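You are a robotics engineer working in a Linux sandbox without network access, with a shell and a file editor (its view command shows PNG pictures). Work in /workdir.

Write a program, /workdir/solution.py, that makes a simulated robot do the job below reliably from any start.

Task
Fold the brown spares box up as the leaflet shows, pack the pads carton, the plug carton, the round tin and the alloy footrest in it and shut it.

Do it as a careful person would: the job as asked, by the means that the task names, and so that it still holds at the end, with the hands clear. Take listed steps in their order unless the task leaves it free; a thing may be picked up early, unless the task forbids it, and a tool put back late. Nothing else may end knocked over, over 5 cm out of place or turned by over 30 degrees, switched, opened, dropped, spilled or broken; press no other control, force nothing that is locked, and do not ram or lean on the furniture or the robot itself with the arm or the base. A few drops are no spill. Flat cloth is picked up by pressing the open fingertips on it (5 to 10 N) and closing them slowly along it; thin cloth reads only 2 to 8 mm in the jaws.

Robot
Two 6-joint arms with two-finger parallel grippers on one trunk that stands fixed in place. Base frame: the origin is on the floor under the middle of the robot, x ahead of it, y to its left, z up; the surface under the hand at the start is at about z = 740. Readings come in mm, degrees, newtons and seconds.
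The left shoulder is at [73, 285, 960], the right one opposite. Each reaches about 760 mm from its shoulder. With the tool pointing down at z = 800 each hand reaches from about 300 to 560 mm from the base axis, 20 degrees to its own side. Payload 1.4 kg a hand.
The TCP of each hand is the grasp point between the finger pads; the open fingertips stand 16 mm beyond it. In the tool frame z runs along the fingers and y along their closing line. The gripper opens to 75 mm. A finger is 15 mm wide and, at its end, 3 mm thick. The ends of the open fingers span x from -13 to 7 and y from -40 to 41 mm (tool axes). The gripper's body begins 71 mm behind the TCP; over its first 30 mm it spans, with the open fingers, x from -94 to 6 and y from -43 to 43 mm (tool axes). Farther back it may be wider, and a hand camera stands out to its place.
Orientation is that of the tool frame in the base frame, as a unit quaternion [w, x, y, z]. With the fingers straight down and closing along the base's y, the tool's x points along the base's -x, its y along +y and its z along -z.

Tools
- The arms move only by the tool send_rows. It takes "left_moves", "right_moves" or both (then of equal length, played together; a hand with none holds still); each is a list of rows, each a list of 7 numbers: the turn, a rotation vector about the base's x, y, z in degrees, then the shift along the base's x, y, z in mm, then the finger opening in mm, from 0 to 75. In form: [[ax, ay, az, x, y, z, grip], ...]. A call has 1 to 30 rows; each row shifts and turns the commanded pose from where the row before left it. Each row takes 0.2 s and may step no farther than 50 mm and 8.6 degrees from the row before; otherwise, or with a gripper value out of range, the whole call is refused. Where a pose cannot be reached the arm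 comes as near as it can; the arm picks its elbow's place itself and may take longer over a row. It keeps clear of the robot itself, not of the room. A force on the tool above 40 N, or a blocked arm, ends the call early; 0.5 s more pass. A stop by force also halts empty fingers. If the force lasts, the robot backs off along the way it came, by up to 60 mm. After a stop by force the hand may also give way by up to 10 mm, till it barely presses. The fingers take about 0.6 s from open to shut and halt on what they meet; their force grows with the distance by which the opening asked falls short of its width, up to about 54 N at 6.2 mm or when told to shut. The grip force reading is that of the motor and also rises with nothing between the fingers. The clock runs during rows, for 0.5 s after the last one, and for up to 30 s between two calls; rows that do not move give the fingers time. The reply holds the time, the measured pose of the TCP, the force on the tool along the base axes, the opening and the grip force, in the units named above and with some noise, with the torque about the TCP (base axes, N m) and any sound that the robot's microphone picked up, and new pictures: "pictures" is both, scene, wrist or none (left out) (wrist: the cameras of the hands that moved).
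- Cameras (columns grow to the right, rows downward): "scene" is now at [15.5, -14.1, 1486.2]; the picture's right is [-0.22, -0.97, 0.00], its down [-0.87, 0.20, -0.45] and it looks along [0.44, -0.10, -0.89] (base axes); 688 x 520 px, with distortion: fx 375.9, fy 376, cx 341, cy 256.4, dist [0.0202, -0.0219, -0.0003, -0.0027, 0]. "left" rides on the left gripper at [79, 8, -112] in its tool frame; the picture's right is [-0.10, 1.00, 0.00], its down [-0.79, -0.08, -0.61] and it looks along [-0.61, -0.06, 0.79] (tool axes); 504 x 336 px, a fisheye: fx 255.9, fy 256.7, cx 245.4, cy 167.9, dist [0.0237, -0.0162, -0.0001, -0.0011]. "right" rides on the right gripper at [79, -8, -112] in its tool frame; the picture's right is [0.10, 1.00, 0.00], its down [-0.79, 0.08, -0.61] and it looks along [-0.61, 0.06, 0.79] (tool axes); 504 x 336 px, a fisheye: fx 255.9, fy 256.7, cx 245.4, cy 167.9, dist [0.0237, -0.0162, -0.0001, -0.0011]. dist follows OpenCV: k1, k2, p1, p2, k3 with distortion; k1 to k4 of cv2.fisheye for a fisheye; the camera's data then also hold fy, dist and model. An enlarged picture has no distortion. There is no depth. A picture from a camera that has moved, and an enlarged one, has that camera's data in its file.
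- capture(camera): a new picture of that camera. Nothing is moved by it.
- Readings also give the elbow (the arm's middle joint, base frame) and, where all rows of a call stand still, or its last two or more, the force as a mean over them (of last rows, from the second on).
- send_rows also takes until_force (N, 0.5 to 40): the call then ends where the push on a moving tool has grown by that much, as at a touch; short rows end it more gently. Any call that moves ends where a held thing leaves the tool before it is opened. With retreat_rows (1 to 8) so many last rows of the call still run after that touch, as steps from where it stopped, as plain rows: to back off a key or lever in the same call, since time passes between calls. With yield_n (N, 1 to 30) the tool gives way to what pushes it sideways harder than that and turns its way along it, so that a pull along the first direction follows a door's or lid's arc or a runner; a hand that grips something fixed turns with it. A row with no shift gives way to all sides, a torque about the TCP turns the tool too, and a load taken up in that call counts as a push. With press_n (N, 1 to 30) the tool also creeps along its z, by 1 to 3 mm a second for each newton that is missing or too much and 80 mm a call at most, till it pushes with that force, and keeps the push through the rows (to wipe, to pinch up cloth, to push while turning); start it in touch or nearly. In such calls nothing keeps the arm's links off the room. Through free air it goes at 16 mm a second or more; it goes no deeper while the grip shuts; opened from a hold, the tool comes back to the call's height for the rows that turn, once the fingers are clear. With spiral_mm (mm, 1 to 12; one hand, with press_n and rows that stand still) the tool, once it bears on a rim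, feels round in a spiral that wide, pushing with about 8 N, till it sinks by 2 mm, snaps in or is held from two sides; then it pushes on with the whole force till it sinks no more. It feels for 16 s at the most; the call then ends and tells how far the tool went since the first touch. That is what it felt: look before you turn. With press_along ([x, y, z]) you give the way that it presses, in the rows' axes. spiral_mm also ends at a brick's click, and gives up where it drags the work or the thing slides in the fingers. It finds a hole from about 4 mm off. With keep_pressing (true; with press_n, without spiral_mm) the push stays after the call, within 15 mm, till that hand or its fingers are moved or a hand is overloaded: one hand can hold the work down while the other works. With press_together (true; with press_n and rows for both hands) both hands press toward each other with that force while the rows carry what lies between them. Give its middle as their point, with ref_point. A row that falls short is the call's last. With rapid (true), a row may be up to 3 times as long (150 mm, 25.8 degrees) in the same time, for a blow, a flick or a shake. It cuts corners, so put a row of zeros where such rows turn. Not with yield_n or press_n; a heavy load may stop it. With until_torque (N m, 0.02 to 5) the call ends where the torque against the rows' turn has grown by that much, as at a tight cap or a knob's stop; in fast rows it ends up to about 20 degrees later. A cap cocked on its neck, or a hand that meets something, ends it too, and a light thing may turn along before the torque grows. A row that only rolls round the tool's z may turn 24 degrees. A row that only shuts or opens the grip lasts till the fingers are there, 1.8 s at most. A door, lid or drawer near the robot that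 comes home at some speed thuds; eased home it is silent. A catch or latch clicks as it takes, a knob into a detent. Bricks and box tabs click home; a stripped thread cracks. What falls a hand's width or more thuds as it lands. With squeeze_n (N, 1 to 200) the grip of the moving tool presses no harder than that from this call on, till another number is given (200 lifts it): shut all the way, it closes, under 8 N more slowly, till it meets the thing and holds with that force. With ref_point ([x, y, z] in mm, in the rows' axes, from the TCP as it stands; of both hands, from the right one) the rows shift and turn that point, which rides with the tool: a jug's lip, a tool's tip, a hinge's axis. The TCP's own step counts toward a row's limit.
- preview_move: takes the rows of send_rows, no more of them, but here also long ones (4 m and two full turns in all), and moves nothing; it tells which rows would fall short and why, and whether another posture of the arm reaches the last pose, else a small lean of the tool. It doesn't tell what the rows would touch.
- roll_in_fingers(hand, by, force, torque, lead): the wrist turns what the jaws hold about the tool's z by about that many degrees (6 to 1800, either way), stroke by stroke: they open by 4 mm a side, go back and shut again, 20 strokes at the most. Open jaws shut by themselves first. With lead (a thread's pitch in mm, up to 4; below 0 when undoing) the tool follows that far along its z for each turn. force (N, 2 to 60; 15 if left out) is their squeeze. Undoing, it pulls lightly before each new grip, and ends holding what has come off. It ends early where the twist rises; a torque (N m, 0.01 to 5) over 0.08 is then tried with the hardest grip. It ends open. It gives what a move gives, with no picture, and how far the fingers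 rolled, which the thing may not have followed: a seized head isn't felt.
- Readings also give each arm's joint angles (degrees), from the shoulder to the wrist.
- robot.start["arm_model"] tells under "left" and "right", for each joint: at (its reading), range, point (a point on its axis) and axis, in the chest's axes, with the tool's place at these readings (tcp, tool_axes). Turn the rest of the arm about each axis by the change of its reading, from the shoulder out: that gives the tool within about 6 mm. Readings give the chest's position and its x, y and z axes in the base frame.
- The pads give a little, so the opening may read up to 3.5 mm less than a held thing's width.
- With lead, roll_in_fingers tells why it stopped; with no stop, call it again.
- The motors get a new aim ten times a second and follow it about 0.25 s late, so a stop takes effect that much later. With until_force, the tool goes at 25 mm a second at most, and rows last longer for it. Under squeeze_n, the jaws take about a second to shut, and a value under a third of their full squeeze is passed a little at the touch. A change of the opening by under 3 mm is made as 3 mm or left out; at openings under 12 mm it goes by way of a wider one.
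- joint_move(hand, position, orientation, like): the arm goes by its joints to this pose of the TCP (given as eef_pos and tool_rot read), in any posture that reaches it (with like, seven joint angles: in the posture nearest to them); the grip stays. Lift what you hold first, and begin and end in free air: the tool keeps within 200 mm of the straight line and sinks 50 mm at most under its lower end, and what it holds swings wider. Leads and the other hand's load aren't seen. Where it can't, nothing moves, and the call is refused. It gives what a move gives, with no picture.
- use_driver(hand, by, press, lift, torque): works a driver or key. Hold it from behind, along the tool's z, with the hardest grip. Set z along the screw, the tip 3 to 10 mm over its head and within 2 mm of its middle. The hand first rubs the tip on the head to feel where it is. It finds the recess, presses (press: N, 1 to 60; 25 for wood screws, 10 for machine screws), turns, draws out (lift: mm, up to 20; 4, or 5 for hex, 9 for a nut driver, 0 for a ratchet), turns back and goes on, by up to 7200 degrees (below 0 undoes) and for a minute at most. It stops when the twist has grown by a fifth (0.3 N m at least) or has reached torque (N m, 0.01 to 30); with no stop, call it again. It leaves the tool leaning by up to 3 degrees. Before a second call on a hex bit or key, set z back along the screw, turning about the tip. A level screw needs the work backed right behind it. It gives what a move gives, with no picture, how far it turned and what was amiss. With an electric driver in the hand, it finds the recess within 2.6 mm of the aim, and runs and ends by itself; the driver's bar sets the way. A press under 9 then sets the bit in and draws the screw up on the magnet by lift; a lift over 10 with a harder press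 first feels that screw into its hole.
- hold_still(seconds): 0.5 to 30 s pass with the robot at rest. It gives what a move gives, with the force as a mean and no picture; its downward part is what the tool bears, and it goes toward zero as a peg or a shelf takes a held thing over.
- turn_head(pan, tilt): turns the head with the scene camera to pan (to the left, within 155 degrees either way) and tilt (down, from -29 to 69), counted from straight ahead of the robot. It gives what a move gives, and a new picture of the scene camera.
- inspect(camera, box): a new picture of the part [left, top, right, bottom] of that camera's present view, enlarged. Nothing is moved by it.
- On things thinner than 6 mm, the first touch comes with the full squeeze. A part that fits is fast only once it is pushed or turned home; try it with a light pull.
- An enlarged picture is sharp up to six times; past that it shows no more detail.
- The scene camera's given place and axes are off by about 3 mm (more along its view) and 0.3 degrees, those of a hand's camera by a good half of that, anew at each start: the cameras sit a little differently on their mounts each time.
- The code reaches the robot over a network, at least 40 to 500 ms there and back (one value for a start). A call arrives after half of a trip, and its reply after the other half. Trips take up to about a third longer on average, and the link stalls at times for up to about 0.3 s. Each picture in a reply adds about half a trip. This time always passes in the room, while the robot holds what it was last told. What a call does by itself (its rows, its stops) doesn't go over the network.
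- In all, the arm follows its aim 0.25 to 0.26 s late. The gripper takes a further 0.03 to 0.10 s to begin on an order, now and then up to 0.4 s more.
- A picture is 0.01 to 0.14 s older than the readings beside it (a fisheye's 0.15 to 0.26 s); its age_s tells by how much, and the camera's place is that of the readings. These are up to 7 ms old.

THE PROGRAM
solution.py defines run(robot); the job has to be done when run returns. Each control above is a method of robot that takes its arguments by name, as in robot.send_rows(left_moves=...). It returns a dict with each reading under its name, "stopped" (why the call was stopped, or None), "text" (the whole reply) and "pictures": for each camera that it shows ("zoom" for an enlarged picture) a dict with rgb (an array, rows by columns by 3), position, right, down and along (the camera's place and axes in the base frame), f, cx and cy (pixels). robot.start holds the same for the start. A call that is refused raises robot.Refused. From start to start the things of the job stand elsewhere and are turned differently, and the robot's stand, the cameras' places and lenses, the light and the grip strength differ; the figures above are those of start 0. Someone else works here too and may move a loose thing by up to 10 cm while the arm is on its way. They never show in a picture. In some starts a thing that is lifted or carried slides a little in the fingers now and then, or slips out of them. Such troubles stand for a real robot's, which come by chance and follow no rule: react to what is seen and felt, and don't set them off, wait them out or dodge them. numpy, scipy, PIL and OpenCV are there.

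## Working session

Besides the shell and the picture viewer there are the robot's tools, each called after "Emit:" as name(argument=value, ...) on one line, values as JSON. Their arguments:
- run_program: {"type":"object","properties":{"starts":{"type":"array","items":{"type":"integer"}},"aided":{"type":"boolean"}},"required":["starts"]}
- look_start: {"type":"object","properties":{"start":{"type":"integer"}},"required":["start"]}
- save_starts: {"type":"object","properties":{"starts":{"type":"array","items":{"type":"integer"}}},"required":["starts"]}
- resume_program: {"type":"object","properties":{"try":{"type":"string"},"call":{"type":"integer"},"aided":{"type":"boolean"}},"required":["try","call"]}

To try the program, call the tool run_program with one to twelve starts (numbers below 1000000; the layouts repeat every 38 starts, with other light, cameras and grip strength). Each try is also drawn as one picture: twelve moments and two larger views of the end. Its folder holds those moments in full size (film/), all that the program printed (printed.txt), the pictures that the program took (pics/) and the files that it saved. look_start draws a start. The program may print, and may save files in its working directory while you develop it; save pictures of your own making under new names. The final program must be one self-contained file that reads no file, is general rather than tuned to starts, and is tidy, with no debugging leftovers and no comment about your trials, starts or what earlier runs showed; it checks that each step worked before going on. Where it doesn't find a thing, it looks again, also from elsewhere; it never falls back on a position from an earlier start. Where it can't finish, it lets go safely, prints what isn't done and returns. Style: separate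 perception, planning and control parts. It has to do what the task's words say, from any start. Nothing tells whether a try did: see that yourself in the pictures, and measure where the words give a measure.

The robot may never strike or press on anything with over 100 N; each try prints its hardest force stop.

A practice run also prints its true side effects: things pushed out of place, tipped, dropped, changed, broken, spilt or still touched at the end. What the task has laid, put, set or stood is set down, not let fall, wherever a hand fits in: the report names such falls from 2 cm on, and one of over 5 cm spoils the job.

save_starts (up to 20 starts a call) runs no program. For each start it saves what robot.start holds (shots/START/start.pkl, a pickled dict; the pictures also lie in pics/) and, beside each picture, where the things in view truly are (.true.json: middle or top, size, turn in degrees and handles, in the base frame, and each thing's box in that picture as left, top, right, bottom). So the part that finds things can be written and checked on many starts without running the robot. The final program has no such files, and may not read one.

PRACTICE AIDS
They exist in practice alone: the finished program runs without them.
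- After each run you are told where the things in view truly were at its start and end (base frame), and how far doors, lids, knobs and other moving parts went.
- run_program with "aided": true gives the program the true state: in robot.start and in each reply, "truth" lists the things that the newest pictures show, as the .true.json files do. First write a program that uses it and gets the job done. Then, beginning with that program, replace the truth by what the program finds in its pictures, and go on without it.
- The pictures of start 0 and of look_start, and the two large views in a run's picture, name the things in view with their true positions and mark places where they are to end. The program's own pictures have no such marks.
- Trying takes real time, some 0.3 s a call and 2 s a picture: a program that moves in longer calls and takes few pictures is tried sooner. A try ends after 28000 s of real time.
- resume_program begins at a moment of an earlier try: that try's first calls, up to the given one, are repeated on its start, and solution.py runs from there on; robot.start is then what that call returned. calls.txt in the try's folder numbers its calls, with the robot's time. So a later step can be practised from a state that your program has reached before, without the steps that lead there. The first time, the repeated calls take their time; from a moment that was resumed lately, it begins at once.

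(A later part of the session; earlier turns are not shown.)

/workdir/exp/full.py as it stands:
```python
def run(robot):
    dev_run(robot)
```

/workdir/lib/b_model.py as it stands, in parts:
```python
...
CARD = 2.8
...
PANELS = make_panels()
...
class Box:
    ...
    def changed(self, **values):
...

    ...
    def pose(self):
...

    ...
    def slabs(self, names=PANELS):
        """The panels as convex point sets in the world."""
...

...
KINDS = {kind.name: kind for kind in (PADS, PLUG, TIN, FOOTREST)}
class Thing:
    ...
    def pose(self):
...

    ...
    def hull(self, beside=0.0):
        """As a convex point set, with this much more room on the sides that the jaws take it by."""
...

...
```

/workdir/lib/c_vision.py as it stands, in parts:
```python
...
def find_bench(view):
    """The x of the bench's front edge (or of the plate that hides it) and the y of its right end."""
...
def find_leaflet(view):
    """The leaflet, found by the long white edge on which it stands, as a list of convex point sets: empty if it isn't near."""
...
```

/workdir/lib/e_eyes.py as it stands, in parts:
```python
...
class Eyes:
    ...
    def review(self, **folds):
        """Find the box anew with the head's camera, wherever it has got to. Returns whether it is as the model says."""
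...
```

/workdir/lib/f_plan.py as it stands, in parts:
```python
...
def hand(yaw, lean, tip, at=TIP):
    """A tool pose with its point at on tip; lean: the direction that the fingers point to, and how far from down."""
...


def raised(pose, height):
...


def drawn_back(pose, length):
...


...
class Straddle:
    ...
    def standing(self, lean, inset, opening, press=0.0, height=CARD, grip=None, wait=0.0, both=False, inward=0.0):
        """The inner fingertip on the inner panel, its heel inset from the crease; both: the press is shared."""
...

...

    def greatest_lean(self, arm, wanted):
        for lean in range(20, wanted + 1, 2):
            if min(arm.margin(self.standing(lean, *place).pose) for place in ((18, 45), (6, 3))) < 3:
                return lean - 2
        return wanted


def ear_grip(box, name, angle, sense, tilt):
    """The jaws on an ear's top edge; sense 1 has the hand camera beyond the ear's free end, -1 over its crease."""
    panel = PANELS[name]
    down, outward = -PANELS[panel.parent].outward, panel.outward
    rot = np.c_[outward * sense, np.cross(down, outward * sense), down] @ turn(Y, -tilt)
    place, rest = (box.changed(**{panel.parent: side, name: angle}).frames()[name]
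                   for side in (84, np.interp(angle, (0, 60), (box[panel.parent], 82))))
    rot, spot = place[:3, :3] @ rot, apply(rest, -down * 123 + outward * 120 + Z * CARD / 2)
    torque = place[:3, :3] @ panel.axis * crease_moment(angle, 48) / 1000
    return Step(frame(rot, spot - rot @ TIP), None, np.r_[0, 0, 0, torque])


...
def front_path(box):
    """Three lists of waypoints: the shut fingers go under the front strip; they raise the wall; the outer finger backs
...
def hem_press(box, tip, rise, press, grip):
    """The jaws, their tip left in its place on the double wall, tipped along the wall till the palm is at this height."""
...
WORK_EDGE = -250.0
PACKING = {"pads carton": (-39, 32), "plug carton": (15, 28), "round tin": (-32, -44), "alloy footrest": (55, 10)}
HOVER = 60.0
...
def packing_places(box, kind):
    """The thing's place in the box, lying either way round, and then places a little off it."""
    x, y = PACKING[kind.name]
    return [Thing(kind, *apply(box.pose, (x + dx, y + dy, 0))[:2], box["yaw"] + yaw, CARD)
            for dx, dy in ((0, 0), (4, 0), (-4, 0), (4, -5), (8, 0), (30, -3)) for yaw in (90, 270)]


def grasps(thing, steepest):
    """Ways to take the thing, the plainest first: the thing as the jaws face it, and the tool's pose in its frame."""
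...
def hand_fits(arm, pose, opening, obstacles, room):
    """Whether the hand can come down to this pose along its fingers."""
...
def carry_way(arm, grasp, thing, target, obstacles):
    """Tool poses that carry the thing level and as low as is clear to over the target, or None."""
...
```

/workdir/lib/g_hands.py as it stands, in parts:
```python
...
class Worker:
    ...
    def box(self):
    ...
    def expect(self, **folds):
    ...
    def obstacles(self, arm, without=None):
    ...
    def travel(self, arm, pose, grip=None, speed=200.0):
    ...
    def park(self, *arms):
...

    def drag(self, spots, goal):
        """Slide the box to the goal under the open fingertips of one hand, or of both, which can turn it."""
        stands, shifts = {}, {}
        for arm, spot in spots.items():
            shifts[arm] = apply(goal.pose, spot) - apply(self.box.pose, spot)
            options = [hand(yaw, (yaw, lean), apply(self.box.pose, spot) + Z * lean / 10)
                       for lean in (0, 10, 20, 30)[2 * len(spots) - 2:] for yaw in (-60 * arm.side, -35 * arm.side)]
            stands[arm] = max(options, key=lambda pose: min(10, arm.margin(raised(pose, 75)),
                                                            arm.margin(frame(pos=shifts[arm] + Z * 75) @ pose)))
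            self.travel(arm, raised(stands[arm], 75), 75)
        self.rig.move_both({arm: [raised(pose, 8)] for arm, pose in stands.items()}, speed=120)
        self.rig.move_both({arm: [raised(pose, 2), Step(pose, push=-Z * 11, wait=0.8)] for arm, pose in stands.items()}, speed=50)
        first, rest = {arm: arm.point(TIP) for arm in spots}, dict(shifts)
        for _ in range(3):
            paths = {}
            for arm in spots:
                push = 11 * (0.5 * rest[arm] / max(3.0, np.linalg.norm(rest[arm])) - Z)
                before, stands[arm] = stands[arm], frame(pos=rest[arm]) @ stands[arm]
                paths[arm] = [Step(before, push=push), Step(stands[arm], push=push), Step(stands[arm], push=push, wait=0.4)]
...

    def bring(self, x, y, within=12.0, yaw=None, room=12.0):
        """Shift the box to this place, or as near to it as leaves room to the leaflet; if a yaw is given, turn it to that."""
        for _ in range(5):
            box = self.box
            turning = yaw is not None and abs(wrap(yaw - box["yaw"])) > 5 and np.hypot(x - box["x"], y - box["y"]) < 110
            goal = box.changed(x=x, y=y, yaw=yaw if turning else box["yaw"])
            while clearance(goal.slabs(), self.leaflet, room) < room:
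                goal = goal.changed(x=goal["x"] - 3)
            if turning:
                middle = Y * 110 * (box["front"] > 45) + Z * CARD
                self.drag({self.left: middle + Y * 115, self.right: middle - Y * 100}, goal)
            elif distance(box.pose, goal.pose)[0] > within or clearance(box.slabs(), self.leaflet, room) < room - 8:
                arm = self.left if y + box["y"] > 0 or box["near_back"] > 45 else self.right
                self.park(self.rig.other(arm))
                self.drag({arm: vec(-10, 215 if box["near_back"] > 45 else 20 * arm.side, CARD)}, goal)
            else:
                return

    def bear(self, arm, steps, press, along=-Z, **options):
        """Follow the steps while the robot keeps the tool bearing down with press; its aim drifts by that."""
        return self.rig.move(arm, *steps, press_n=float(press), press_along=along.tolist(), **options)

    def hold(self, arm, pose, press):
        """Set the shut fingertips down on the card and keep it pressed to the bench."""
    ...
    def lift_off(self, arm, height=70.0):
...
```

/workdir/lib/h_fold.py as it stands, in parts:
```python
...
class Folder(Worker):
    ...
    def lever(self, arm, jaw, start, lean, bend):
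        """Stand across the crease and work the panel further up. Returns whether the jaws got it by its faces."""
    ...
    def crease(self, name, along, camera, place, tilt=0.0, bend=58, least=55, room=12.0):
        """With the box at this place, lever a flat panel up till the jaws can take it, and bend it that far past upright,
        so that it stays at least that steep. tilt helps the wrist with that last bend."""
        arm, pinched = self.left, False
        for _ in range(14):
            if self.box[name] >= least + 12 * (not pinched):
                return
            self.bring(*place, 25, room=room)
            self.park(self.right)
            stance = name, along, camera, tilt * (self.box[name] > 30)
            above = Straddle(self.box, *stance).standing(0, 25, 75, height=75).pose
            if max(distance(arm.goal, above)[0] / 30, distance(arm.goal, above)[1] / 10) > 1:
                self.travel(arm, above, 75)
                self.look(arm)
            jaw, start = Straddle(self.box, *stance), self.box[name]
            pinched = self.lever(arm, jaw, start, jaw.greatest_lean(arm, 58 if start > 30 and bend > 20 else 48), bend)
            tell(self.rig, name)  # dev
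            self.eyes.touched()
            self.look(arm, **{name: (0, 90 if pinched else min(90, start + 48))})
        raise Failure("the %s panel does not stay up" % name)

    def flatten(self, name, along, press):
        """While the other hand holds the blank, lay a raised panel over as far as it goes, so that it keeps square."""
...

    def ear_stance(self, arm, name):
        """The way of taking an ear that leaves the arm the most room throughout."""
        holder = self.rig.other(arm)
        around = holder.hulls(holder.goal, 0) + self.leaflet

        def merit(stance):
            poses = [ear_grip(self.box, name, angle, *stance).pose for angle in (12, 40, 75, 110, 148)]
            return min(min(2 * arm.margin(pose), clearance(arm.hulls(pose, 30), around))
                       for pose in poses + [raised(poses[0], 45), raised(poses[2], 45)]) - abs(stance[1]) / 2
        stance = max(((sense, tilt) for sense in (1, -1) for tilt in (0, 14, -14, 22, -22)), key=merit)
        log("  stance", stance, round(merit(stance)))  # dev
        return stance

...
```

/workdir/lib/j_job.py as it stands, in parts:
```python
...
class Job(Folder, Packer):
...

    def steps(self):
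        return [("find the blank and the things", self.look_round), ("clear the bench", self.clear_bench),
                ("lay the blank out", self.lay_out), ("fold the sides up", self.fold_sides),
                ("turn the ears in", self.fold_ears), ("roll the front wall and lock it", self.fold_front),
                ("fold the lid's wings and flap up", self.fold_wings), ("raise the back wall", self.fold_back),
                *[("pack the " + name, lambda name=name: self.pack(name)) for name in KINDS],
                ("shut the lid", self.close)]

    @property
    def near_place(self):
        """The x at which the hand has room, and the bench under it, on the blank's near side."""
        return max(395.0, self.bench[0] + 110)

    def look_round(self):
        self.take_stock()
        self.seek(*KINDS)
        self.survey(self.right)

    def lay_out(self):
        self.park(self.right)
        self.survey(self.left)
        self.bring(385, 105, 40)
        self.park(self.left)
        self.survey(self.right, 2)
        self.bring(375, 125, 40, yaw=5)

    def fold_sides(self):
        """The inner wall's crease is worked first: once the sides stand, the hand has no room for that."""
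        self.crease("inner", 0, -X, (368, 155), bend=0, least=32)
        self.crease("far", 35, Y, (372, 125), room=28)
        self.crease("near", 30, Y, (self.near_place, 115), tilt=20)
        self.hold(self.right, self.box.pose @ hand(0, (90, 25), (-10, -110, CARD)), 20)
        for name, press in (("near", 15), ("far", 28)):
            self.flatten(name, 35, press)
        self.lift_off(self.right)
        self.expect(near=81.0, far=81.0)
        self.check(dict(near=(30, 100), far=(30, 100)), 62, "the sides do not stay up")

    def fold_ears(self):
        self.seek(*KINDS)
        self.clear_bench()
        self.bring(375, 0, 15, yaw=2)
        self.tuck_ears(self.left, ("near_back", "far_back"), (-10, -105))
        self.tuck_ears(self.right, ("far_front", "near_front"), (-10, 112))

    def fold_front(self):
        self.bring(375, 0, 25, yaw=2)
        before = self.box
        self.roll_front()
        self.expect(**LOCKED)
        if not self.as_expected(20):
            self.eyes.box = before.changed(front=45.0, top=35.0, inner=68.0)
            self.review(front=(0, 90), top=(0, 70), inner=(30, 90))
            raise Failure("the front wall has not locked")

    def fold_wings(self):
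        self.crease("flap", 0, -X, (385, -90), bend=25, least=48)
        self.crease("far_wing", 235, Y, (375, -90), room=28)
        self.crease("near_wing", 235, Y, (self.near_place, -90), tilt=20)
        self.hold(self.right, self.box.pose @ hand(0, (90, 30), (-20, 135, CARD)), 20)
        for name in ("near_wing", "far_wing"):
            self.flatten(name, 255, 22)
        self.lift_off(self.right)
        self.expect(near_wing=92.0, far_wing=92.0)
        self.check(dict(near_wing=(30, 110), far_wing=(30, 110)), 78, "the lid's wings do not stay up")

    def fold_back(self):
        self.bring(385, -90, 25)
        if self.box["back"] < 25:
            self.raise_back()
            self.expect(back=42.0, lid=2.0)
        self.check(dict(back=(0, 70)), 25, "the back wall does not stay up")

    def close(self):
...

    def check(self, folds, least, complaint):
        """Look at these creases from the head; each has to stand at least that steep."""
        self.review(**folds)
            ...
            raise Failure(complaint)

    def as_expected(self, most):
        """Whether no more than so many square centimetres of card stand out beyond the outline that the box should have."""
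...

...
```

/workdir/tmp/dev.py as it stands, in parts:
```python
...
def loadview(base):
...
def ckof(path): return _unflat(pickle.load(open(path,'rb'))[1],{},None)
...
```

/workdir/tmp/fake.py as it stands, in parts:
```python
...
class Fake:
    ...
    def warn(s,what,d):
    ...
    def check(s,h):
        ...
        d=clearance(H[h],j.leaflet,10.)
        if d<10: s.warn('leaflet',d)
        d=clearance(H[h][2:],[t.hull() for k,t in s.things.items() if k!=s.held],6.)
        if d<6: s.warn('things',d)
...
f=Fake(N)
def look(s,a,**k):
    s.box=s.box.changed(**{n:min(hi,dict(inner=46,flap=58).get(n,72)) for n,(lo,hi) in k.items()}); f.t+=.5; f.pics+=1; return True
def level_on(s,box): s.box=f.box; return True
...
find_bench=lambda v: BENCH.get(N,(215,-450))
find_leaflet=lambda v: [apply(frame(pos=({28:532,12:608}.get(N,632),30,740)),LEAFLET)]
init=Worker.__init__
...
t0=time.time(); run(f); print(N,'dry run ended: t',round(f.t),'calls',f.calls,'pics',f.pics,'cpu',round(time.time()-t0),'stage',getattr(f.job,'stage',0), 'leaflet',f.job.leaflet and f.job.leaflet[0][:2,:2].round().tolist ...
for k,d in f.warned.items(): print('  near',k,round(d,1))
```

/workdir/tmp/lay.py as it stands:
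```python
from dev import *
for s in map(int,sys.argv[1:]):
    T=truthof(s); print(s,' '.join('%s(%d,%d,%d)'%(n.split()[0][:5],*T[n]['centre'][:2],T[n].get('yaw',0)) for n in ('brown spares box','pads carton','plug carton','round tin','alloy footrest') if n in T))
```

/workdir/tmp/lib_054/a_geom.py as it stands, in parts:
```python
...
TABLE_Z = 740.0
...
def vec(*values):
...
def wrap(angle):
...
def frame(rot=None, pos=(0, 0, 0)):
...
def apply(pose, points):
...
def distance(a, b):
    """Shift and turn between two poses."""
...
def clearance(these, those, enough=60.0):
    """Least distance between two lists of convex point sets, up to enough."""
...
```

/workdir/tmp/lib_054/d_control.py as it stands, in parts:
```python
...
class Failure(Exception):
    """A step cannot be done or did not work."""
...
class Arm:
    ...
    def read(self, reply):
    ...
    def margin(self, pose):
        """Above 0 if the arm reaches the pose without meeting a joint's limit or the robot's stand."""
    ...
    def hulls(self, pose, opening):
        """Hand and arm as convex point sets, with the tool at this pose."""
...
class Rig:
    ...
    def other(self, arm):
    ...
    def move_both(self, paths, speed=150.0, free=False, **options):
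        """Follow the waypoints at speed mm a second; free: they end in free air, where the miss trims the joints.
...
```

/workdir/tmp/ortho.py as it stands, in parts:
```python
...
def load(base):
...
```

```bash
cd /workdir && cat > tmp/t9.py <<'E'
from dev import *
j=ckof(sorted(glob.glob('/tmp/dry23/ck_11_*'))[-1]); arm=j.right; name='alloy footrest'
print(j.box.state)
ob=j.obstacles(arm,name); standing=[h for h in ob if h[:,2].max()>TABLE_Z+6]
th=j.things[name]
for faced,grasp in grasps(th,30)[:4]:
    print(faced.yaw, hand_fits(arm,faced.pose@grasp,42,standing,2.0))
    for t in packing_places(j.box,KINDS[name])[:4]:
        p=t.pose@grasp; H=arm.hulls(p,29)
        print('  ',t.place,t.yaw,'m',round(arm.margin(p),1),round(arm.margin(drawn_back(p,60)),1),'f',round(clearance(H[:2],standing,9),1),'b',round(clearance(H[2:],standing,20),1),'t',round(clearance([t.hull()],standing,9),1), carry_way(arm,grasp,faced,t,standing) is not None)
E
cd tmp && python3 t9.py
```

```text
{'floor': 0.0, 'front': 90.0, 'top': 90.0, 'inner': 90.0, 'back': 42.0, 'lid': 2.0, 'flap': 58, 'near': 89.0, 'near_front': 90.0, 'near_back': 78.0, 'near_wing': 92.0, 'far': 89.0, 'far_front': 90.0, 'far_back': 78.0, 'far_wing': 92.0, 'x': np.float64(385.0208693659629), 'y': np.float64(-90.0107223447281), 'yaw': 5, 'z': 0.0, 'roll': 0.0, 'pitch': 0.0}
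90.00000000246139 True
   [438.9 -75.3 742.8] 95 m 36.1 27.7 f 0.0 b 20 t 0.0 True
   [438.9 -75.3 742.8] 275 m 7.9 7.9 f 0.0 b 20 t 0.0 True
   [442.9 -74.9 742.8] 95 m 34.4 26.9 f 0.0 b 20 t 0.0 True
   [442.9 -74.9 742.8] 275 m 8.1 8.1 f 0.0 b 20 t 0.0 True
270.0000000024614 True
   [438.9 -75.3 742.8] 95 m 36.1 27.7 f 0.0 b 20 t 0.0 True
   [438.9 -75.3 742.8] 275 m 7.9 7.9 f 0.0 b 20 t 0.0 True
   [442.9 -74.9 742.8] 95 m 34.4 26.9 f 0.0 b 20 t 0.0 True
   [442.9 -74.9 742.8] 275 m 8.1 8.1 f 0.0 b 20 t 0.0 True
90.00000000246139 True
   [438.9 -75.3 742.8] 95 m 22.8 14.6 f 0.0 b 4.4 t 0.0 True
   [438.9 -75.3 742.8] 275 m 12.2 13.9 f 0.0 b 14.7 t 0.0 True
   [442.9 -74.9 742.8] 95 m 21.2 13.6 f 0.0 b 4.4 t 0.0 True
   [442.9 -74.9 742.8] 275 m 12.3 14.0 f 0.0 b 14.7 t 0.0 True
90.00000000246139 True
   [438.9 -75.3 742.8] 95 m 47.0 37.6 f 0.0 b 20 t 0.0 True
   [438.9 -75.3 742.8] 275 m 2.8 1.3 f 0.0 b 8.7 t 0.0 True
   [442.9 -74.9 742.8] 95 m 46.3 36.9 f 0.0 b 20 t 0.0 True
   [442.9 -74.9 742.8] 275 m 3.0 1.6 f 0.0 b 5.6 t 0.0 True
```

```bash
cd /workdir && grep -a -A12 'STEP pack the pads' /tmp/dry23/log.txt | grep -v '^\['; grep -a '^pack' /tmp/dry23/log.txt | head -4; cd tmp; python3 -c "
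from dev import *
for k in (2,3,4):
    j=ckof(sorted(glob.glob('/tmp/dry28/ck_%d_*'%k))[-1]); print({k:round(v) for k,v in j.box.state.items() if v})
"; grep -a -B3 -A8 'turn the ears' /tmp/dry28/log.txt | cut -c1-150
```

```text
STEP pack the pads carton 744.8
transfer pads carton [ 280. -304.] 90 grasp [0. 0. 0.] 2 70.0 to [374. -62.] 95
pack pads carton off 0.0 [-9. 29.  3.]
CHECKPOINT 9 300
STEP pack the plug carton 769.0
transfer plug carton [ 412. -304.] 90 grasp [0. 0. 0.] 2 48.0 to [428. -61.] 275
pack plug carton off 0.0 [45. 25.  3.]
pack pads carton off 0.0 [-9. 29.  3.]
pack plug carton off 0.0 [45. 25.  3.]
pack round tin off 0.0 [-32. -44.   3.]
pack alloy footrest off None [ -52. -210.    0.]
{'x': 264, 'y': 195, 'yaw': -35}
{'x': 259, 'y': 105, 'yaw': -35}
{'inner': 46, 'near': 81, 'far': 81, 'x': 255, 'y': 125, 'yaw': -35}
[304.6] pressed l g 0.0 gF 5 tip [-38  0 24] off [-0 -0 -0] rot [0 0 0] F [0 0 0] lag 0/0 |  
[308.5] far |  
CHECKPOINT 4 126
STEP turn the ears in 321.2
[332.3] drag [[-0.0, 0.0, 0.0]] |  
[334.9] dragged |  
[348.2] hold r g 0.0 gF 5 tip [ -10 -105  3] off [ 0 -0 0] rot [-0 0 -0] F [0 0 0] lag 0/0 |  
  stance (-1, 0) -22
[356.1] got near_back l g 2 gF 5 tip [-89 119 34] off [ 0 0 -0] rot [-0 -0 0] F [0 0 0] lag 0/0 |  
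[362.7] turned near_back l g 2 gF 5 tip [-78 52 35] off [-0 -0 -0] rot [-0 -0 -0] F [0 0 0] lag 0/0 |  
[368.7] left near_back |  
  stance (1, 0) 39
--
  stance (1, -22) -10
[479.6] got far_front r g 2 gF 5 tip [ 89 -119  34] off [-0 0 0] rot [-0 -0 0] F [0 0 0] lag 0/0 |  
TROUBLE the right arm cannot reach [287. -95. 789.]
GAVE UP turn the ears in
[494.4] end |  
```

```bash
cd /workdir/tmp && sed -i "s/ck_11_/ck_8_/; s/name='alloy footrest'/name='pads carton'/; s/,42,standing/,70,standing/; s/arm.hulls(p,29)/arm.hulls(p,57)/; s/\[:4\]:$/[:2]:/" t9.py && python3 t9.py; cat > t10.py <<'E'
from dev import *
out={}
for d in sorted(glob.glob('/workdir/runs/054_*')):
    n=int(d.split('start')[1]); v=loadview(d+'/pics/002_scene'); L=find_leaflet(v); out[n]=(L,find_bench(v)); print(n,L and L[0][:2,:2].round().tolist(),out[n][1])
pickle.dump(out,open('/workdir/tmp/stock.pkl','wb'))
E
python3 t10.py; python3 lay.py $(seq 0 37)
```

```text
{'floor': 0.0, 'front': 90.0, 'top': 90.0, 'inner': 90.0, 'back': 42.0, 'lid': 2.0, 'flap': 58, 'near': 89.0, 'near_front': 90.0, 'near_back': 78.0, 'near_wing': 92.0, 'far': 89.0, 'far_front': 90.0, 'far_back': 78.0, 'far_wing': 92.0, 'x': np.float64(385.0208693659629), 'y': np.float64(-90.0107223447281), 'yaw': 5, 'z': 0.0, 'roll': 0.0, 'pitch': 0.0}
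89.99999999841883 True
   [343.4 -61.5 742.8] 95 m 48.8 38.1 f 1.6 b 1.3 t 9 True
   [343.4 -61.5 742.8] 275 m -0.9 -0.9 f 7.8 b 20 t 9 False
269.99999999841884 True
   [343.4 -61.5 742.8] 95 m 48.8 38.1 f 1.6 b 1.3 t 9 True
   [343.4 -61.5 742.8] 275 m -0.9 -0.9 f 7.8 b 20 t 9 False
0 [[658.0, -33.0], [614.0, 385.0]] (215.0, np.float64(-595.0))
1 [[720.0, -75.0], [584.0, 323.0]] (215.0, np.float64(-447.0))
11 [[760.0, 55.0], [904.0, 449.0]] (np.float64(303.0), np.float64(-397.0))
12 [[557.0, 72.0], [659.0, 480.0]] (215.0, np.float64(-443.0))
18 [[732.0, 98.0], [732.0, 518.0]] (215.0, np.float64(-399.0))
24 [[796.0, 25.0], [724.0, 439.0]] (np.float64(247.0), np.float64(-401.0))
28 [[521.0, -50.0], [543.0, 370.0]] (215.0, np.float64(-551.0))
3 [[597.0, -52.0], [699.0, 356.0]] (215.0, np.float64(-501.0))
30 [[705.0, -16.0], [647.0, 400.0]] (215.0, np.float64(-447.0))
33 [[738.0, -117.0], [694.0, 301.0]] (np.float64(245.0), np.float64(-491.0))
34 [[600.0, -86.0], [680.0, 326.0]] (215.0, np.float64(-553.0))
9 [[567.0, 0.0], [697.0, 400.0]] (215.0, np.float64(-551.0))
0 brown(319,23,41) pads(398,-225,61) plug(610,-132,32) round(360,-388,-67) alloy(300,-242,-61)
1 brown(373,203,-22) pads(283,-154,-109) plug(363,-99,102) round(488,-113,-23) alloy(423,-63,-99)
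2 brown(412,230,-13) pads(392,-27,-28) plug(526,-2,-23) round(454,-194,-25) alloy(276,-83,-11)
3 brown(324,182,18) pads(223,-91,-31) plug(388,-351,80) round(346,-237,-93) alloy(509,-5,-169)
4 brown(346,110,-25) pads(343,-184,161) plug(558,-130,-170) round(515,-6,-16) alloy(537,-243,29)
5 brown(340,229,14) pads(372,-17,-172) plug(533,-28,40) round(299,-187,71) alloy(430,-141,-157)
6 brown(416,288,-9) pads(436,-318,160) plug(566,-28,-151) round(412,-1,22) alloy(353,-105,-134)
7 brown(436,144,-5) pads(523,-240,156) plug(558,-116,81) round(422,-156,-177) alloy(232,-233,-169)
8 brown(427,103,21) pads(289,-179,-115) plug(566,-128,56) round(393,-246,15) alloy(507,-328,23)
9 brown(323,225,34) pads(515,-135,49) plug(357,-74,-63) round(190,-83,75) alloy(267,-331,43)
10 brown(410,248,-25) pads(390,-143,155) plug(361,-229,-12) round(611,-45,123) alloy(481,-48,-173)
11 brown(463,238,21) pads(438,-195,180) plug(588,-53,-23) round(432,-44,-45) alloy(694,-62,122)
12 brown(294,140,7) pads(371,-294,-49) plug(308,-140,78) round(384,-160,-23) alloy(477,-71,111)
13 brown(438,184,-14) pads(307,-111,123) plug(564,-222,-158) round(372,-429,95) alloy(472,-161,-8)
14 brown(307,89,-30) pads(472,-78,4) plug(562,-166,111) round(473,-200,160) alloy(296,-133,42)
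15 brown(415,91,-2) pads(313,-242,144) plug(372,-407,125) round(613,-305,-178) alloy(423,-274,144)
16 brown(469,212,5) pads(285,-79,-34) plug(634,-196,-10) round(455,-282,109) alloy(468,-126,28)
17 brown(477,208,-29) pads(471,-54,-72) plug(433,-215,-10) round(339,-184,-19) alloy(565,-193,-24)
18 brown(476,362,-23) pads(342,64,-126) plug(466,32,133) round(312,-128,110) alloy(500,-83,-22)
19 brown(322,78,16) pads(498,-246,146) plug(496,-152,142) round(237,-187,63) alloy(344,-290,-93)
20 brown(378,139,-19) pads(538,-170,41) plug(415,-238,-10) round(310,-258,-82) alloy(254,-166,-84)
21 brown(427,180,-3) pads(227,-84,-137) plug(406,-86,154) round(430,-205,-76) alloy(304,-225,-31)
22 brown(392,269,14) pads(305,60,-10) plug(460,-74,55) round(403,-222,160) alloy(323,-69,139)
23 brown(452,61,-5) pads(259,-254,86) plug(587,-304,-89) round(416,-264,-146) alloy(343,-297,-91)
24 brown(375,233,8) pads(489,-15,-113) plug(653,35,-157) round(514,-170,168) alloy(355,-126,119)
25 brown(434,279,31) pads(262,-65,101) plug(549,-154,-127) round(373,-164,73) alloy(359,12,-139)
26 brown(465,201,-15) pads(439,-283,-113) plug(621,-120,-117) round(460,-85,89) alloy(375,-131,131)
27 brown(326,328,1) pads(409,-42,-91) plug(567,-65,-11) round(260,-183,100) alloy(413,-240,50)
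28 brown(264,195,-35) pads(368,-101,-39) plug(370,-209,-57) round(284,-224,143) alloy(498,-225,60)
29 brown(438,161,-4) pads(418,-280,-76) plug(616,-212,-139) round(504,-158,74) alloy(291,-259,166)
30 brown(495,243,13) pads(367,-264,-161) plug(490,-50,-165) round(212,-34,155) alloy(390,-15,122)
31 brown(432,77,-3) pads(396,-259,18) plug(460,-370,-86) round(233,-145,157) alloy(436,-174,-15)
32 brown(340,174,9) pads(308,-100,-77) plug(458,-115,90) round(401,-280,-40) alloy(251,-232,-85)
33 brown(506,111,12) pads(592,-162,-14) plug(516,-243,-22) round(399,-136,-126) alloy(670,-284,-36)
34 brown(379,114,-33) pads(371,-254,156) plug(495,-155,-21) round(498,-344,-47) alloy(317,-137,-165)
35 brown(431,122,14) pads(466,-210,160) plug(563,-105,70) round(528,-387,-56) alloy(329,-354,-101)
36 brown(365,196,-33) pads(502,-96,-180) plug(351,-197,45) round(512,-172,93) alloy(618,22,-85)
37 brown(394,43,27) pads(384,-244,-137) plug(500,-421,92) round(630,-289,-161) alloy(562,-205,26)
```

```bash
cd /workdir && python3 - <<'E'
s=open('lib/g_hands.py').read()
a=s.index("    def drag(self"); b=s.index("        self.rig.move_both({arm: [raised(pose, 8)]")
s=s[:a]+'''    def drag(self, spots, goal):
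        """Slide the box to the goal under the open fingertips of one hand, or of both, which can turn it.
        spots: for each hand the places on the box where it may stand."""
        stands, shifts = {}, {}
        for arm, places in spots.items():
            options = [(hand(yaw, (yaw, lean), apply(self.box.pose, spot) + Z * lean / 10), apply(goal.pose, spot) - apply(self.box.pose, spot))
                       for spot in places for lean in (0, 10, 20, 30)[2 * len(spots) - 2:] for yaw in (-60 * arm.side, -35 * arm.side)]
            stands[arm], shifts[arm] = max(options, key=lambda option: min(
                8, *(arm.margin(frame(pos=option[1] * share + Z * height) @ option[0]) for share in (0, 1) for height in (0, 75))))
            self.travel(arm, raised(stands[arm], 75), 75)
'''+s[b:]
a=s.index("    def bring(self"); b=s.index("    def bear(self")
s=s[:a]+'''    def bring(self, x, y, within=12.0, yaw=None, room=12.0):
        """Shift the box to this place, or as near to it as leaves room to the leaflet; if a yaw is given, turn it to that."""
        for _ in range(8):
            box = self.box
            swing = 0 if yaw is None or abs(y - box["y"]) > 110 else wrap(yaw - box["yaw"])
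            goal = box.changed(x=x, y=y, yaw=box["yaw"] + np.clip(swing, -24, 24) * (abs(swing) > 5))
            while clearance(goal.slabs(), self.leaflet, room) < room:
                goal = goal.changed(x=goal["x"] - 3)
            across = (0, 55, -55, 115, -115) if box["near"] < 20 > box["far"] else (0,)
            if abs(swing) > 5:
                ahead = 110 * (box["front"] > 45)
                self.drag({self.left: [vec(dx, ahead + 115, CARD) for dx in across],
                           self.right: [vec(dx, ahead - 100, CARD) for dx in across]}, goal)
            elif distance(box.pose, goal.pose)[0] > within or clearance(box.slabs(), self.leaflet, room) < room - 8:
                arm = self.left if y + box["y"] > 0 or box["near_back"] > 45 else self.right
                self.park(self.rig.other(arm))
                self.drag({arm: [vec(dx - 10, 215 if box["near_back"] > 45 else 20 * arm.side, CARD) for dx in across[:3]]}, goal)
            else:
                return

'''+s[b:]
open('lib/g_hands.py','w').write(s)
s=open('lib/f_plan.py').read()
s=s.replace('PACKING = {"pads carton": (-39, 32), "plug carton": (15, 28), "round tin": (-32, -44), "alloy footrest": (55, 10)}','PACKING = {"pads carton": (-3, 32), "plug carton": (52, 2), "round tin": (-3, -42), "alloy footrest": (-55, 2)}')
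s=s.replace("((0, 0), (4, 0), (-4, 0), (4, -5), (8, 0), (30, -3))","((0, 0), (4, 0), (-4, 0), (0, -6), (8, -3), (-8, -3))")
open('lib/f_plan.py','w').write(s)
s=open('lib/j_job.py').read()
s=s.replace("self.bring(385, 105, 40)","self.bring(385, 125, 110)")
open('lib/j_job.py','w').write(s)
s=open('tmp/fake.py').read()
s=s.replace("find_leaflet=lambda v: [","STOCK=pickle.load(open('/workdir/tmp/stock.pkl','rb'))\nfind_leaflet=lambda v: STOCK[N][0] if N in STOCK else [").replace("N,632)","N,690)")
open('tmp/fake.py','w').write(s)
E
tmp/build.sh exp/full.py; time (printf '%s\n' 23 28 0 11 9 18 | xargs -P2 -I{} sh -c 'python3 tmp/fake.py {} c 2>&1 | tail -16')
```

```text
23 dry run ended: t 892 calls 358 pics 72 cpu 33 stage 13 leaflet [[690.0, -180.0], [690.0, 240.0]]
  near ('floor', 'bear<pinch<lever') 3.0
  near ('bench', 'bear<pinch<lever') 5.8
  near ('far', 'bear<pinch<lever') 0.0
  near ('far', 'lever<crease<fold_sides') 0.0
  near ('things', 'roll_front<fold_front') 2.1
  near ('far_front', 'roll_front<fold_front') 0.0
  near ('back', 'bear<pinch<lever') 3.0
  near ('lid', 'bear<pinch<lever') 3.0
  near ('far_wing', 'bear<pinch<lever') 0.0
  near ('far_wing', 'lever<crease<fold_wings') 0.0
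  near ('flap', 'shut_lid<close') 0.0
  near ('far_wing', 'shut_lid<close') 0.0
  near ('leaflet', 'flatten<fold_sides') 0.0
  near ('leaflet', 'bear<flatten<fold_sides') 0.0
  near ('leaflet', 'travel<park<review') 9.5
  near ('things', 'roll_front<fold_front') 3.0
  near ('far_front', 'roll_front<fold_front') 0.0
  near ('leaflet', 'roll_front<fold_front') 0.3
  near ('leaflet', 'lever<crease<fold_wings') 0.0
  near ('back', 'bear<pinch<lever') 3.0
  near ('lid', 'bear<pinch<lever') 3.0
  near ('bench', 'bear<pinch<lever') 5.8
  near ('leaflet', 'bear<pinch<lever') 0.0
  near ('far_wing', 'bear<pinch<lever') 0.0
  near ('far_wing', 'lever<crease<fold_wings') 0.0
  near ('leaflet', 'bear<flatten<fold_wings') 9.1
  near ('flap', 'shut_lid<close') 0.0
  near ('far_wing', 'shut_lid<close') 0.0
0 dry run ended: t 886 calls 358 pics 72 cpu 33 stage 13 leaflet [[658.0, -33.0], [614.0, 385.0]]
  near ('floor', 'bear<pinch<lever') 3.1
  near ('bench', 'bear<pinch<lever') 5.9
  near ('far', 'bear<stroke<lever') 0.0
  near ('things', 'roll_front<fold_front') 1.1
  near ('far_front', 'roll_front<fold_front') 0.0
  near ('back', 'bear<pinch<lever') 3.1
  near ('lid', 'bear<pinch<lever') 3.1
  near ('far_wing', 'bear<pinch<lever') 0.0
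  near ('far_wing', 'lever<crease<fold_wings') 0.0
  near ('flap', 'shut_lid<close') 0.0
  near ('far_wing', 'shut_lid<close') 0.0
11 dry run ended: t 934 calls 376 pics 77 cpu 43 stage 13 leaflet [[760.0, 55.0], [904.0, 449.0]]
  near ('floor', 'bear<pinch<lever') 3.1
  near ('bench', 'bear<pinch<lever') 5.9
  near ('far', 'bear<pinch<lever') 0.0
  near ('things', 'roll_front<fold_front') 2.1
  near ('far_front', 'roll_front<fold_front') 0.0
  near ('back', 'bear<pinch<lever') 3.1
  near ('lid', 'bear<pinch<lever') 3.1
  near ('flap', 'shut_lid<close') 0.0
  near ('far_wing', 'shut_lid<close') 0.0
9 dry run ended: t 902 calls 367 pics 74 cpu 38 stage 13 leaflet [[567.0, 0.0], [697.0, 400.0]]
  near ('floor', 'bear<pinch<lever') 3.2
  near ('bench', 'bear<pinch<lever') 6.0
  near ('far', 'bear<pinch<lever') 0.0
  near ('far', 'lever<crease<fold_sides') 0.0
  near ('things', 'roll_front<fold_front') 2.1
  near ('far_front', 'roll_front<fold_front') 0.0
  near ('back', 'bear<pinch<lever') 3.2
  near ('lid', 'bear<pinch<lever') 3.2
  near ('far_wing', 'bear<pinch<lever') 0.0
  near ('far_wing', 'lever<crease<fold_wings') 0.3
  near ('flap', 'shut_lid<close') 0.0
  near ('far_wing', 'shut_lid<close') 0.0
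18 dry run ended: t 896 calls 361 pics 73 cpu 31 stage 13 leaflet [[732.0, 98.0], [732.0, 518.0]]
  near ('floor', 'bear<pinch<lever') 3.0
  near ('bench', 'bear<pinch<lever') 5.8
  near ('far', 'bear<pinch<lever') 0.0
  near ('far', 'lever<crease<fold_sides') 0.0
  near ('things', 'roll_front<fold_front') 2.1
  near ('far_front', 'roll_front<fold_front') 0.0
  near ('back', 'bear<pinch<lever') 3.0
  near ('lid', 'bear<pinch<lever') 3.0
  near ('far_wing', 'bear<pinch<lever') 0.0
  near ('flap', 'shut_lid<close') 0.0
  near ('far_wing', 'shut_lid<close') 0.0
real	1m50.068s
user	3m33.480s
sys	0m0.748s
```

```bash
cd /workdir && python3 - <<'E'
s=open('tmp/fake.py').read()
s=s.replace("if d<10: s.warn('leaflet',d)","""if d<10:
            k=int(np.argmin([clearance([x],j.leaflet,10.) for x in H[h]])); s.warn('leaflet %s part %d boxx %d %s'%(h,k,j.box['x'],'nearup' if j.box['far']>50 and (j.box['near']<60 or 50<j.box['far_wing'] and j.box['near_wing']<60) else ''),d)""")
s=s.replace("for k,d in f.warned.items(): print","for k,d in f.warned.items():\n  if k[0] not in PANELS and k[0]!='bench': print")
open('tmp/fake.py','w').write(s)
E
(python3 tmp/fake.py 28 c & python3 tmp/fake.py 12 c; wait)
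```

```text
12 dry run ended: t 883 calls 355 pics 72 cpu 28 stage 13 leaflet [[557.0, 72.0], [659.0, 480.0]]
  near ('things', 'roll_front<fold_front') 2.1
28 dry run ended: t 904 calls 367 pics 75 cpu 30 stage 13 leaflet [[521.0, -50.0], [543.0, 370.0]]
  near ('leaflet left part 7 boxx 369 ', 'lever<crease<fold_sides') 0.0
  near ('leaflet left part 7 boxx 369 ', 'bear<lever<crease') 0.0
  near ('leaflet left part 7 boxx 369 ', 'bear<stroke<lever') 6.3
  near ('leaflet left part 7 boxx 395 nearup', 'bear<stroke<lever') 0.9
  near ('leaflet left part 7 boxx 395 nearup', 'lever<crease<fold_sides') 8.9
  near ('arms', 'travel<flatten<fold_sides') 10.5
  near ('leaflet left part 7 boxx 395 ', 'travel<flatten<fold_sides') 5.4
  near ('leaflet left part 7 boxx 395 ', 'flatten<fold_sides') 0.0
  near ('leaflet left part 7 boxx 395 ', 'bear<flatten<fold_sides') 0.0
  near ('leaflet left part 7 boxx 395 ', 'travel<park<review') 9.5
  near ('things', 'roll_front<fold_front') 3.0
  near ('leaflet right part 7 boxx 375 ', 'roll_front<fold_front') 0.3
  near ('leaflet left part 7 boxx 385 ', 'lever<crease<fold_wings') 0.0
  near ('leaflet left part 7 boxx 385 ', 'bear<lever<crease') 0.0
  near ('leaflet left part 7 boxx 385 nearup', 'bear<pinch<lever') 0.0
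  near ('leaflet left part 7 boxx 385 nearup', 'lever<crease<fold_wings') 2.5
  near ('leaflet left part 7 boxx 385 ', 'bear<flatten<fold_wings') 9.1
```

```bash
cd /workdir/tmp && cat > t11.py <<'E'
from dev import *
j=ckof(sorted(glob.glob('/tmp/dry28/ck_5_*'))[-1]); arm=j.right; print(j.box['x'],j.box['y'],j.box['yaw'], j.leaflet)
tip=j.box.pose[:3,3]+vec(-45,-78,9)
for name,p in [('hem',hem_press(j.box,tip,54,30,9).pose)]+[('p',s.pose) for l in front_path(j.box) for s in l[::3]]:
    H=arm.hulls(p,9); print(name,p[:3,3],round(clearance(H[7:],j.leaflet,200)),H[7].min(0),H[7].max(0))
print(arm.kin.points, arm.kin.wrist, arm.kin.tool[:3,3])
E
python3 t11.py
```

```text
375.00038229685805 0.003931812370495891 5.0 [array([[ 521. ,  -49.7,  740. ],
       [ 543. ,  369.7,  740. ],
       [ 705.8,  -59.4,  740. ],
       [ 727.7,  360. ,  740. ],
       [ 612.9,  -54.5, 1005. ],
       [ 634.9,  364.9, 1005. ]])]
hem [337.5 -77.3 763.2] 30 [ 384.8 -123.3  839.1] [ 566.3   27.9 1014.1]
p [ 351.2 -227.4  819.6] 200 [ 359.7 -399.5  879.5] [ 523.1 -303.5 1045.1]
p [ 346.6 -174.6  755.6] 200 [ 363.2 -332.6  829.1] [ 500.  -254.2  978.3]
p [ 345.7 -164.7  757.6] 200 [ 362.2 -323.6  834. ] [ 496.8 -241.5  979.4]
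p [ 343.7 -141.8  794.6] 180 [ 355.9 -303.2  873.9] [ 493.  -212.9 1017.6]
p [ 342.1 -123.   812.1] 167 [ 347.4 -290.6  885.2] [ 494.2 -194.  1035.3]
p [338.4 -81.  805. ] 120 [ 326.  -190.   925.8] [ 487.6  -57.6 1081.4]
p [338.2 -78.2 784.6] 100 [ 331.5 -125.6  920. ] [ 477.5    8.4 1060. ]
p [338.4 -80.6 782. ] 99 [ 331.8 -127.9  917.3] [ 477.8    5.7 1057.3]
[[  60.1 -300.   919.1]
 [  80.1 -300.   960. ]
 [  80.1 -300.  1224. ]
 [ 325.1 -300.  1284. ]
 [ 399.1 -300.  1323.5]
 [ 434.4 -300.  1284. ]] [ 399.1 -300.  1284. ] [ 565.4 -300.1 1240. ]
```

```bash
cd /workdir && python3 - <<'E'
s=open('lib/f_plan.py').read()
a=s.index("    def greatest_lean"); b=s.index("def ear_grip")
s=s[:a]+'''    def greatest_lean(self, arm, wanted, obstacles):
        for lean in range(20, wanted + 1, 2):
            poses = [self.standing(lean, *place).pose for place in ((18, 45), (6, 3))]
            if min(map(arm.margin, poses)) < 3 or clearance(arm.hulls(poses[1], 3), obstacles, 3.0) < 3:
                return lean - 2
        return wanted


'''+s[b:]
open('lib/f_plan.py','w').write(s)
s=open('lib/h_fold.py').read()
s=s.replace('''            pinched = self.lever(arm, jaw, start, jaw.greatest_lean(arm, 58 if start > 30 and bend > 20 else 48), bend)
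''','''            lean = jaw.greatest_lean(arm, 58 if start > 30 and bend > 20 else 48, self.leaflet)
            pinched = self.lever(arm, jaw, start, lean, bend)
''')
s=s.replace('''    def ear_stance(''','''    def stand_up(self, name, along, spot, press, square):
        """Set a side or a wing upright: crease it, then lay it over while the right hand holds the blank at the spot."""
        near, y = name.startswith("near"), 120 if PANELS[name].parent == "floor" else -90
        if near:
            self.crease(name, along, Y, (max(395.0, self.bench[0] + 110), y), tilt=20)
        else:
            self.crease(name, along, Y, (372, y), room=50)
        self.hold(self.right, self.box.pose @ hand(0, (90, 28), (*spot, CARD)), 20)
        self.flatten(name, along + 20 * (y < 0), press)
        self.lift_off(self.right)
        self.expect(**{name: square})
        self.look(self.left, **{name: (30, 110)})
        if self.box[name] < square - 16:
            raise Failure("the %s panel does not keep square" % name)

    def ear_stance(''')
open('lib/h_fold.py','w').write(s)
s=open('lib/j_job.py').read()
a=s.index("    def steps(self)"); b=s.index("    def look_round")
s=s[:a]+'''    def steps(self):
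        """The inner wall's crease is worked first: once the sides stand, the hand has no room for that."""
        return [("find the blank and the things", self.look_round),
                ("clear the bench", self.clear_bench),
                ("lay the blank out", self.lay_out),
                ("work the inner wall's crease", partial(self.crease, "inner", 0, -X, (368, 150), bend=0, least=32)),
                ("fold the far side up", partial(self.stand_up, "far", 35, (-10, -110), 28, 81.0)),
                ("fold the near side up", partial(self.stand_up, "near", 32, (-10, -110), 15, 81.0)),
                ("turn the ears in", self.fold_ears),
                ("roll the front wall and lock it", self.fold_front),
                ("fold the lid's flap up", partial(self.crease, "flap", 0, -X, (380, -90), bend=25, least=48, room=30)),
                ("fold the lid's far wing up", partial(self.stand_up, "far_wing", 235, (-20, 135), 22, 92.0)),
                ("fold the lid's near wing up", partial(self.stand_up, "near_wing", 235, (-20, 135), 22, 92.0)),
                ("raise the back wall", self.fold_back),
                *[("pack the " + name, partial(self.pack, name)) for name in KINDS],
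                ("shut the lid", self.close)]

'''+s[b:]
a=s.index("    def fold_sides"); b=s.index("    def fold_ears"); s=s[:a]+s[b:]
a=s.index("    def fold_wings"); b=s.index("    def fold_back"); s=s[:a]+s[b:]
s=s.replace("self.bring(375, 0, 25, yaw=2)\n        before","self.bring(375, 0, 25, yaw=2, room=40)\n        before")
s=s.replace('''        self.check(dict(back=(0, 70)), 25, "the back wall does not stay up")
''','''        self.review(back=(0, 70))
        if self.box["back"] < 25:
            raise Failure("the back wall does not stay up")
''')
a=s.index("    def check(self"); b=s.index("    def as_expected"); s=s[:a]+s[b:]
open('lib/j_job.py','w').write(s)
s=open('lib/a_geom.py').read()
s="from functools import partial\n\n"+s
open('lib/a_geom.py','w').write(s)
s=open('tmp/fake.py').read()
s=s.replace("dict(inner=46,flap=58).get(n,72))","dict(inner=46,flap=58).get(n,max(72,s.box[n])))")
open('tmp/fake.py','w').write(s)
E
tmp/build.sh exp/full.py;  time (printf '%s\n' 28 12 | xargs -P2 -I{} sh -c 'python3 tmp/fake.py {} c 2>&1 | tail -16');  time (seq 0 37 | xargs -P2 -I{} sh -c 'python3 tmp/fake.py {} 2>&1 | tail -5 | cut -c1-90')
```

```text
12 dry run ended: t 901 calls 364 pics 76 cpu 22 stage 17 leaflet [[557.0, 72.0], [659.0, 480.0]]
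  near ('things', 'roll_front<fold_front') 2.1
  near ('arms', 'travel<hold<stand_up') 8.9
  near ('arms', 'hold<stand_up') 8.9
  near ('arms', 'bear<hold<stand_up') 8.9
28 dry run ended: t 934 calls 382 pics 79 cpu 23 stage 17 leaflet [[521.0, -50.0], [543.0, 370.0]]
  near ('things', 'roll_front<fold_front') 3.0
  near ('leaflet right part 7 boxx 375 ', 'roll_front<fold_front') 0.3
  near ('arms', 'travel<hold<stand_up') 5.5
  near ('arms', 'hold<stand_up') 5.5
  near ('arms', 'bear<hold<stand_up') 5.5
  near ('leaflet left part 7 boxx 395 nearup', 'bear<pinch<lever') 8.6
0 dry run ended: t 890 calls 361 pics 75 cpu 13 stage 17 leaflet [[658.0, -33.0], [614.0, 
1 dry run ended: t 896 calls 361 pics 75 cpu 15 stage 17 leaflet [[720.0, -75.0], [584.0, 
2 dry run ended: t 884 calls 358 pics 75 cpu 19 stage 17 leaflet [[690.0, -180.0], [690.0,
3 dry run ended: t 866 calls 349 pics 73 cpu 21 stage 17 leaflet [[597.0, -52.0], [699.0, 
4 dry run ended: t 899 calls 364 pics 76 cpu 24 stage 17 leaflet [[690.0, -180.0], [690.0,
5 dry run ended: t 899 calls 364 pics 76 cpu 23 stage 17 leaflet [[690.0, -180.0], [690.0,
6 dry run ended: t 884 calls 355 pics 74 cpu 23 stage 17 leaflet [[690.0, -180.0], [690.0,
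7 dry run ended: t 892 calls 358 pics 75 cpu 23 stage 17 leaflet [[690.0, -180.0], [690.0,
8 dry run ended: t 864 calls 349 pics 73 cpu 21 stage 17 leaflet [[690.0, -180.0], [690.0,
9 dry run ended: t 917 calls 376 pics 78 cpu 21 stage 17 leaflet [[567.0, 0.0], [697.0, 40
10 dry run ended: t 916 calls 370 pics 77 cpu 26 stage 17 leaflet [[690.0, -180.0], [690.0
11 dry run ended: t 958 calls 388 pics 81 cpu 32 stage 17 leaflet [[760.0, 55.0], [904.0, 
12 dry run ended: t 901 calls 364 pics 76 cpu 23 stage 17 leaflet [[557.0, 72.0], [659.0, 
13 dry run ended: t 884 calls 358 pics 75 cpu 27 stage 17 leaflet [[690.0, -180.0], [690.0
14 dry run ended: t 893 calls 364 pics 76 cpu 25 stage 17 leaflet [[690.0, -180.0], [690.0
15 dry run ended: t 900 calls 361 pics 75 cpu 26 stage 17 leaflet [[690.0, -180.0], [690.0
16 dry run ended: t 863 calls 349 pics 73 cpu 22 stage 17 leaflet [[690.0, -180.0], [690.0
17 dry run ended: t 917 calls 370 pics 77 cpu 25 stage 17 leaflet [[690.0, -180.0], [690.0
18 dry run ended: t 898 calls 364 pics 76 cpu 26 stage 17 leaflet [[732.0, 98.0], [732.0, 
19 dry run ended: t 884 calls 358 pics 75 cpu 24 stage 17 leaflet [[690.0, -180.0], [690.0
20 dry run ended: t 894 calls 359 pics 75 cpu 24 stage 17 leaflet [[690.0, -180.0], [690.0
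21 dry run ended: t 886 calls 358 pics 75 cpu 22 stage 17 leaflet [[690.0, -180.0], [690.0
22 dry run ended: t 898 calls 364 pics 76 cpu 18 stage 17 leaflet [[690.0, -180.0], [690.0
23 dry run ended: t 895 calls 361 pics 75 cpu 25 stage 17 leaflet [[690.0, -180.0], [690.0
24 dry run ended: t 897 calls 364 pics 76 cpu 20 stage 17 leaflet [[796.0, 25.0], [724.0, 
25 dry run ended: t 901 calls 364 pics 76 cpu 21 stage 17 leaflet [[690.0, -180.0], [690.0
26 dry run ended: t 899 calls 364 pics 76 cpu 22 stage 17 leaflet [[690.0, -180.0], [690.0
27 dry run ended: t 878 calls 358 pics 75 cpu 21 stage 17 leaflet [[690.0, -180.0], [690.0
28 dry run ended: t 934 calls 382 pics 79 cpu 21 stage 17 leaflet [[521.0, -50.0], [543.0,
29 dry run ended: t 887 calls 358 pics 75 cpu 24 stage 17 leaflet [[690.0, -180.0], [690.0
30 dry run ended: t 923 calls 373 pics 78 cpu 27 stage 17 leaflet [[705.0, -16.0], [647.0,
32 dry run ended: t 881 calls 355 pics 74 cpu 20 stage 17 leaflet [[690.0, -180.0], [690.0
31 dry run ended: t 864 calls 349 pics 73 cpu 23 stage 17 leaflet [[690.0, -180.0], [690.0
33 dry run ended: t 899 calls 364 pics 76 cpu 21 stage 17 leaflet [[738.0, -117.0], [694.0
34 dry run ended: t 874 calls 355 pics 74 cpu 21 stage 17 leaflet [[600.0, -86.0], [680.0,
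35 dry run ended: t 841 calls 340 pics 71 cpu 22 stage 17 leaflet [[690.0, -180.0], [690.0
36 dry run ended: t 898 calls 364 pics 76 cpu 23 stage 17 leaflet [[690.0, -180.0], [690.0
37 dry run ended: t 887 calls 358 pics 75 cpu 24 stage 17 leaflet [[690.0, -180.0], [690.0
real	0m23.332s
user	0m45.070s
sys	0m0.209s

real	7m35.449s
user	14m31.543s
sys	0m4.080s
```

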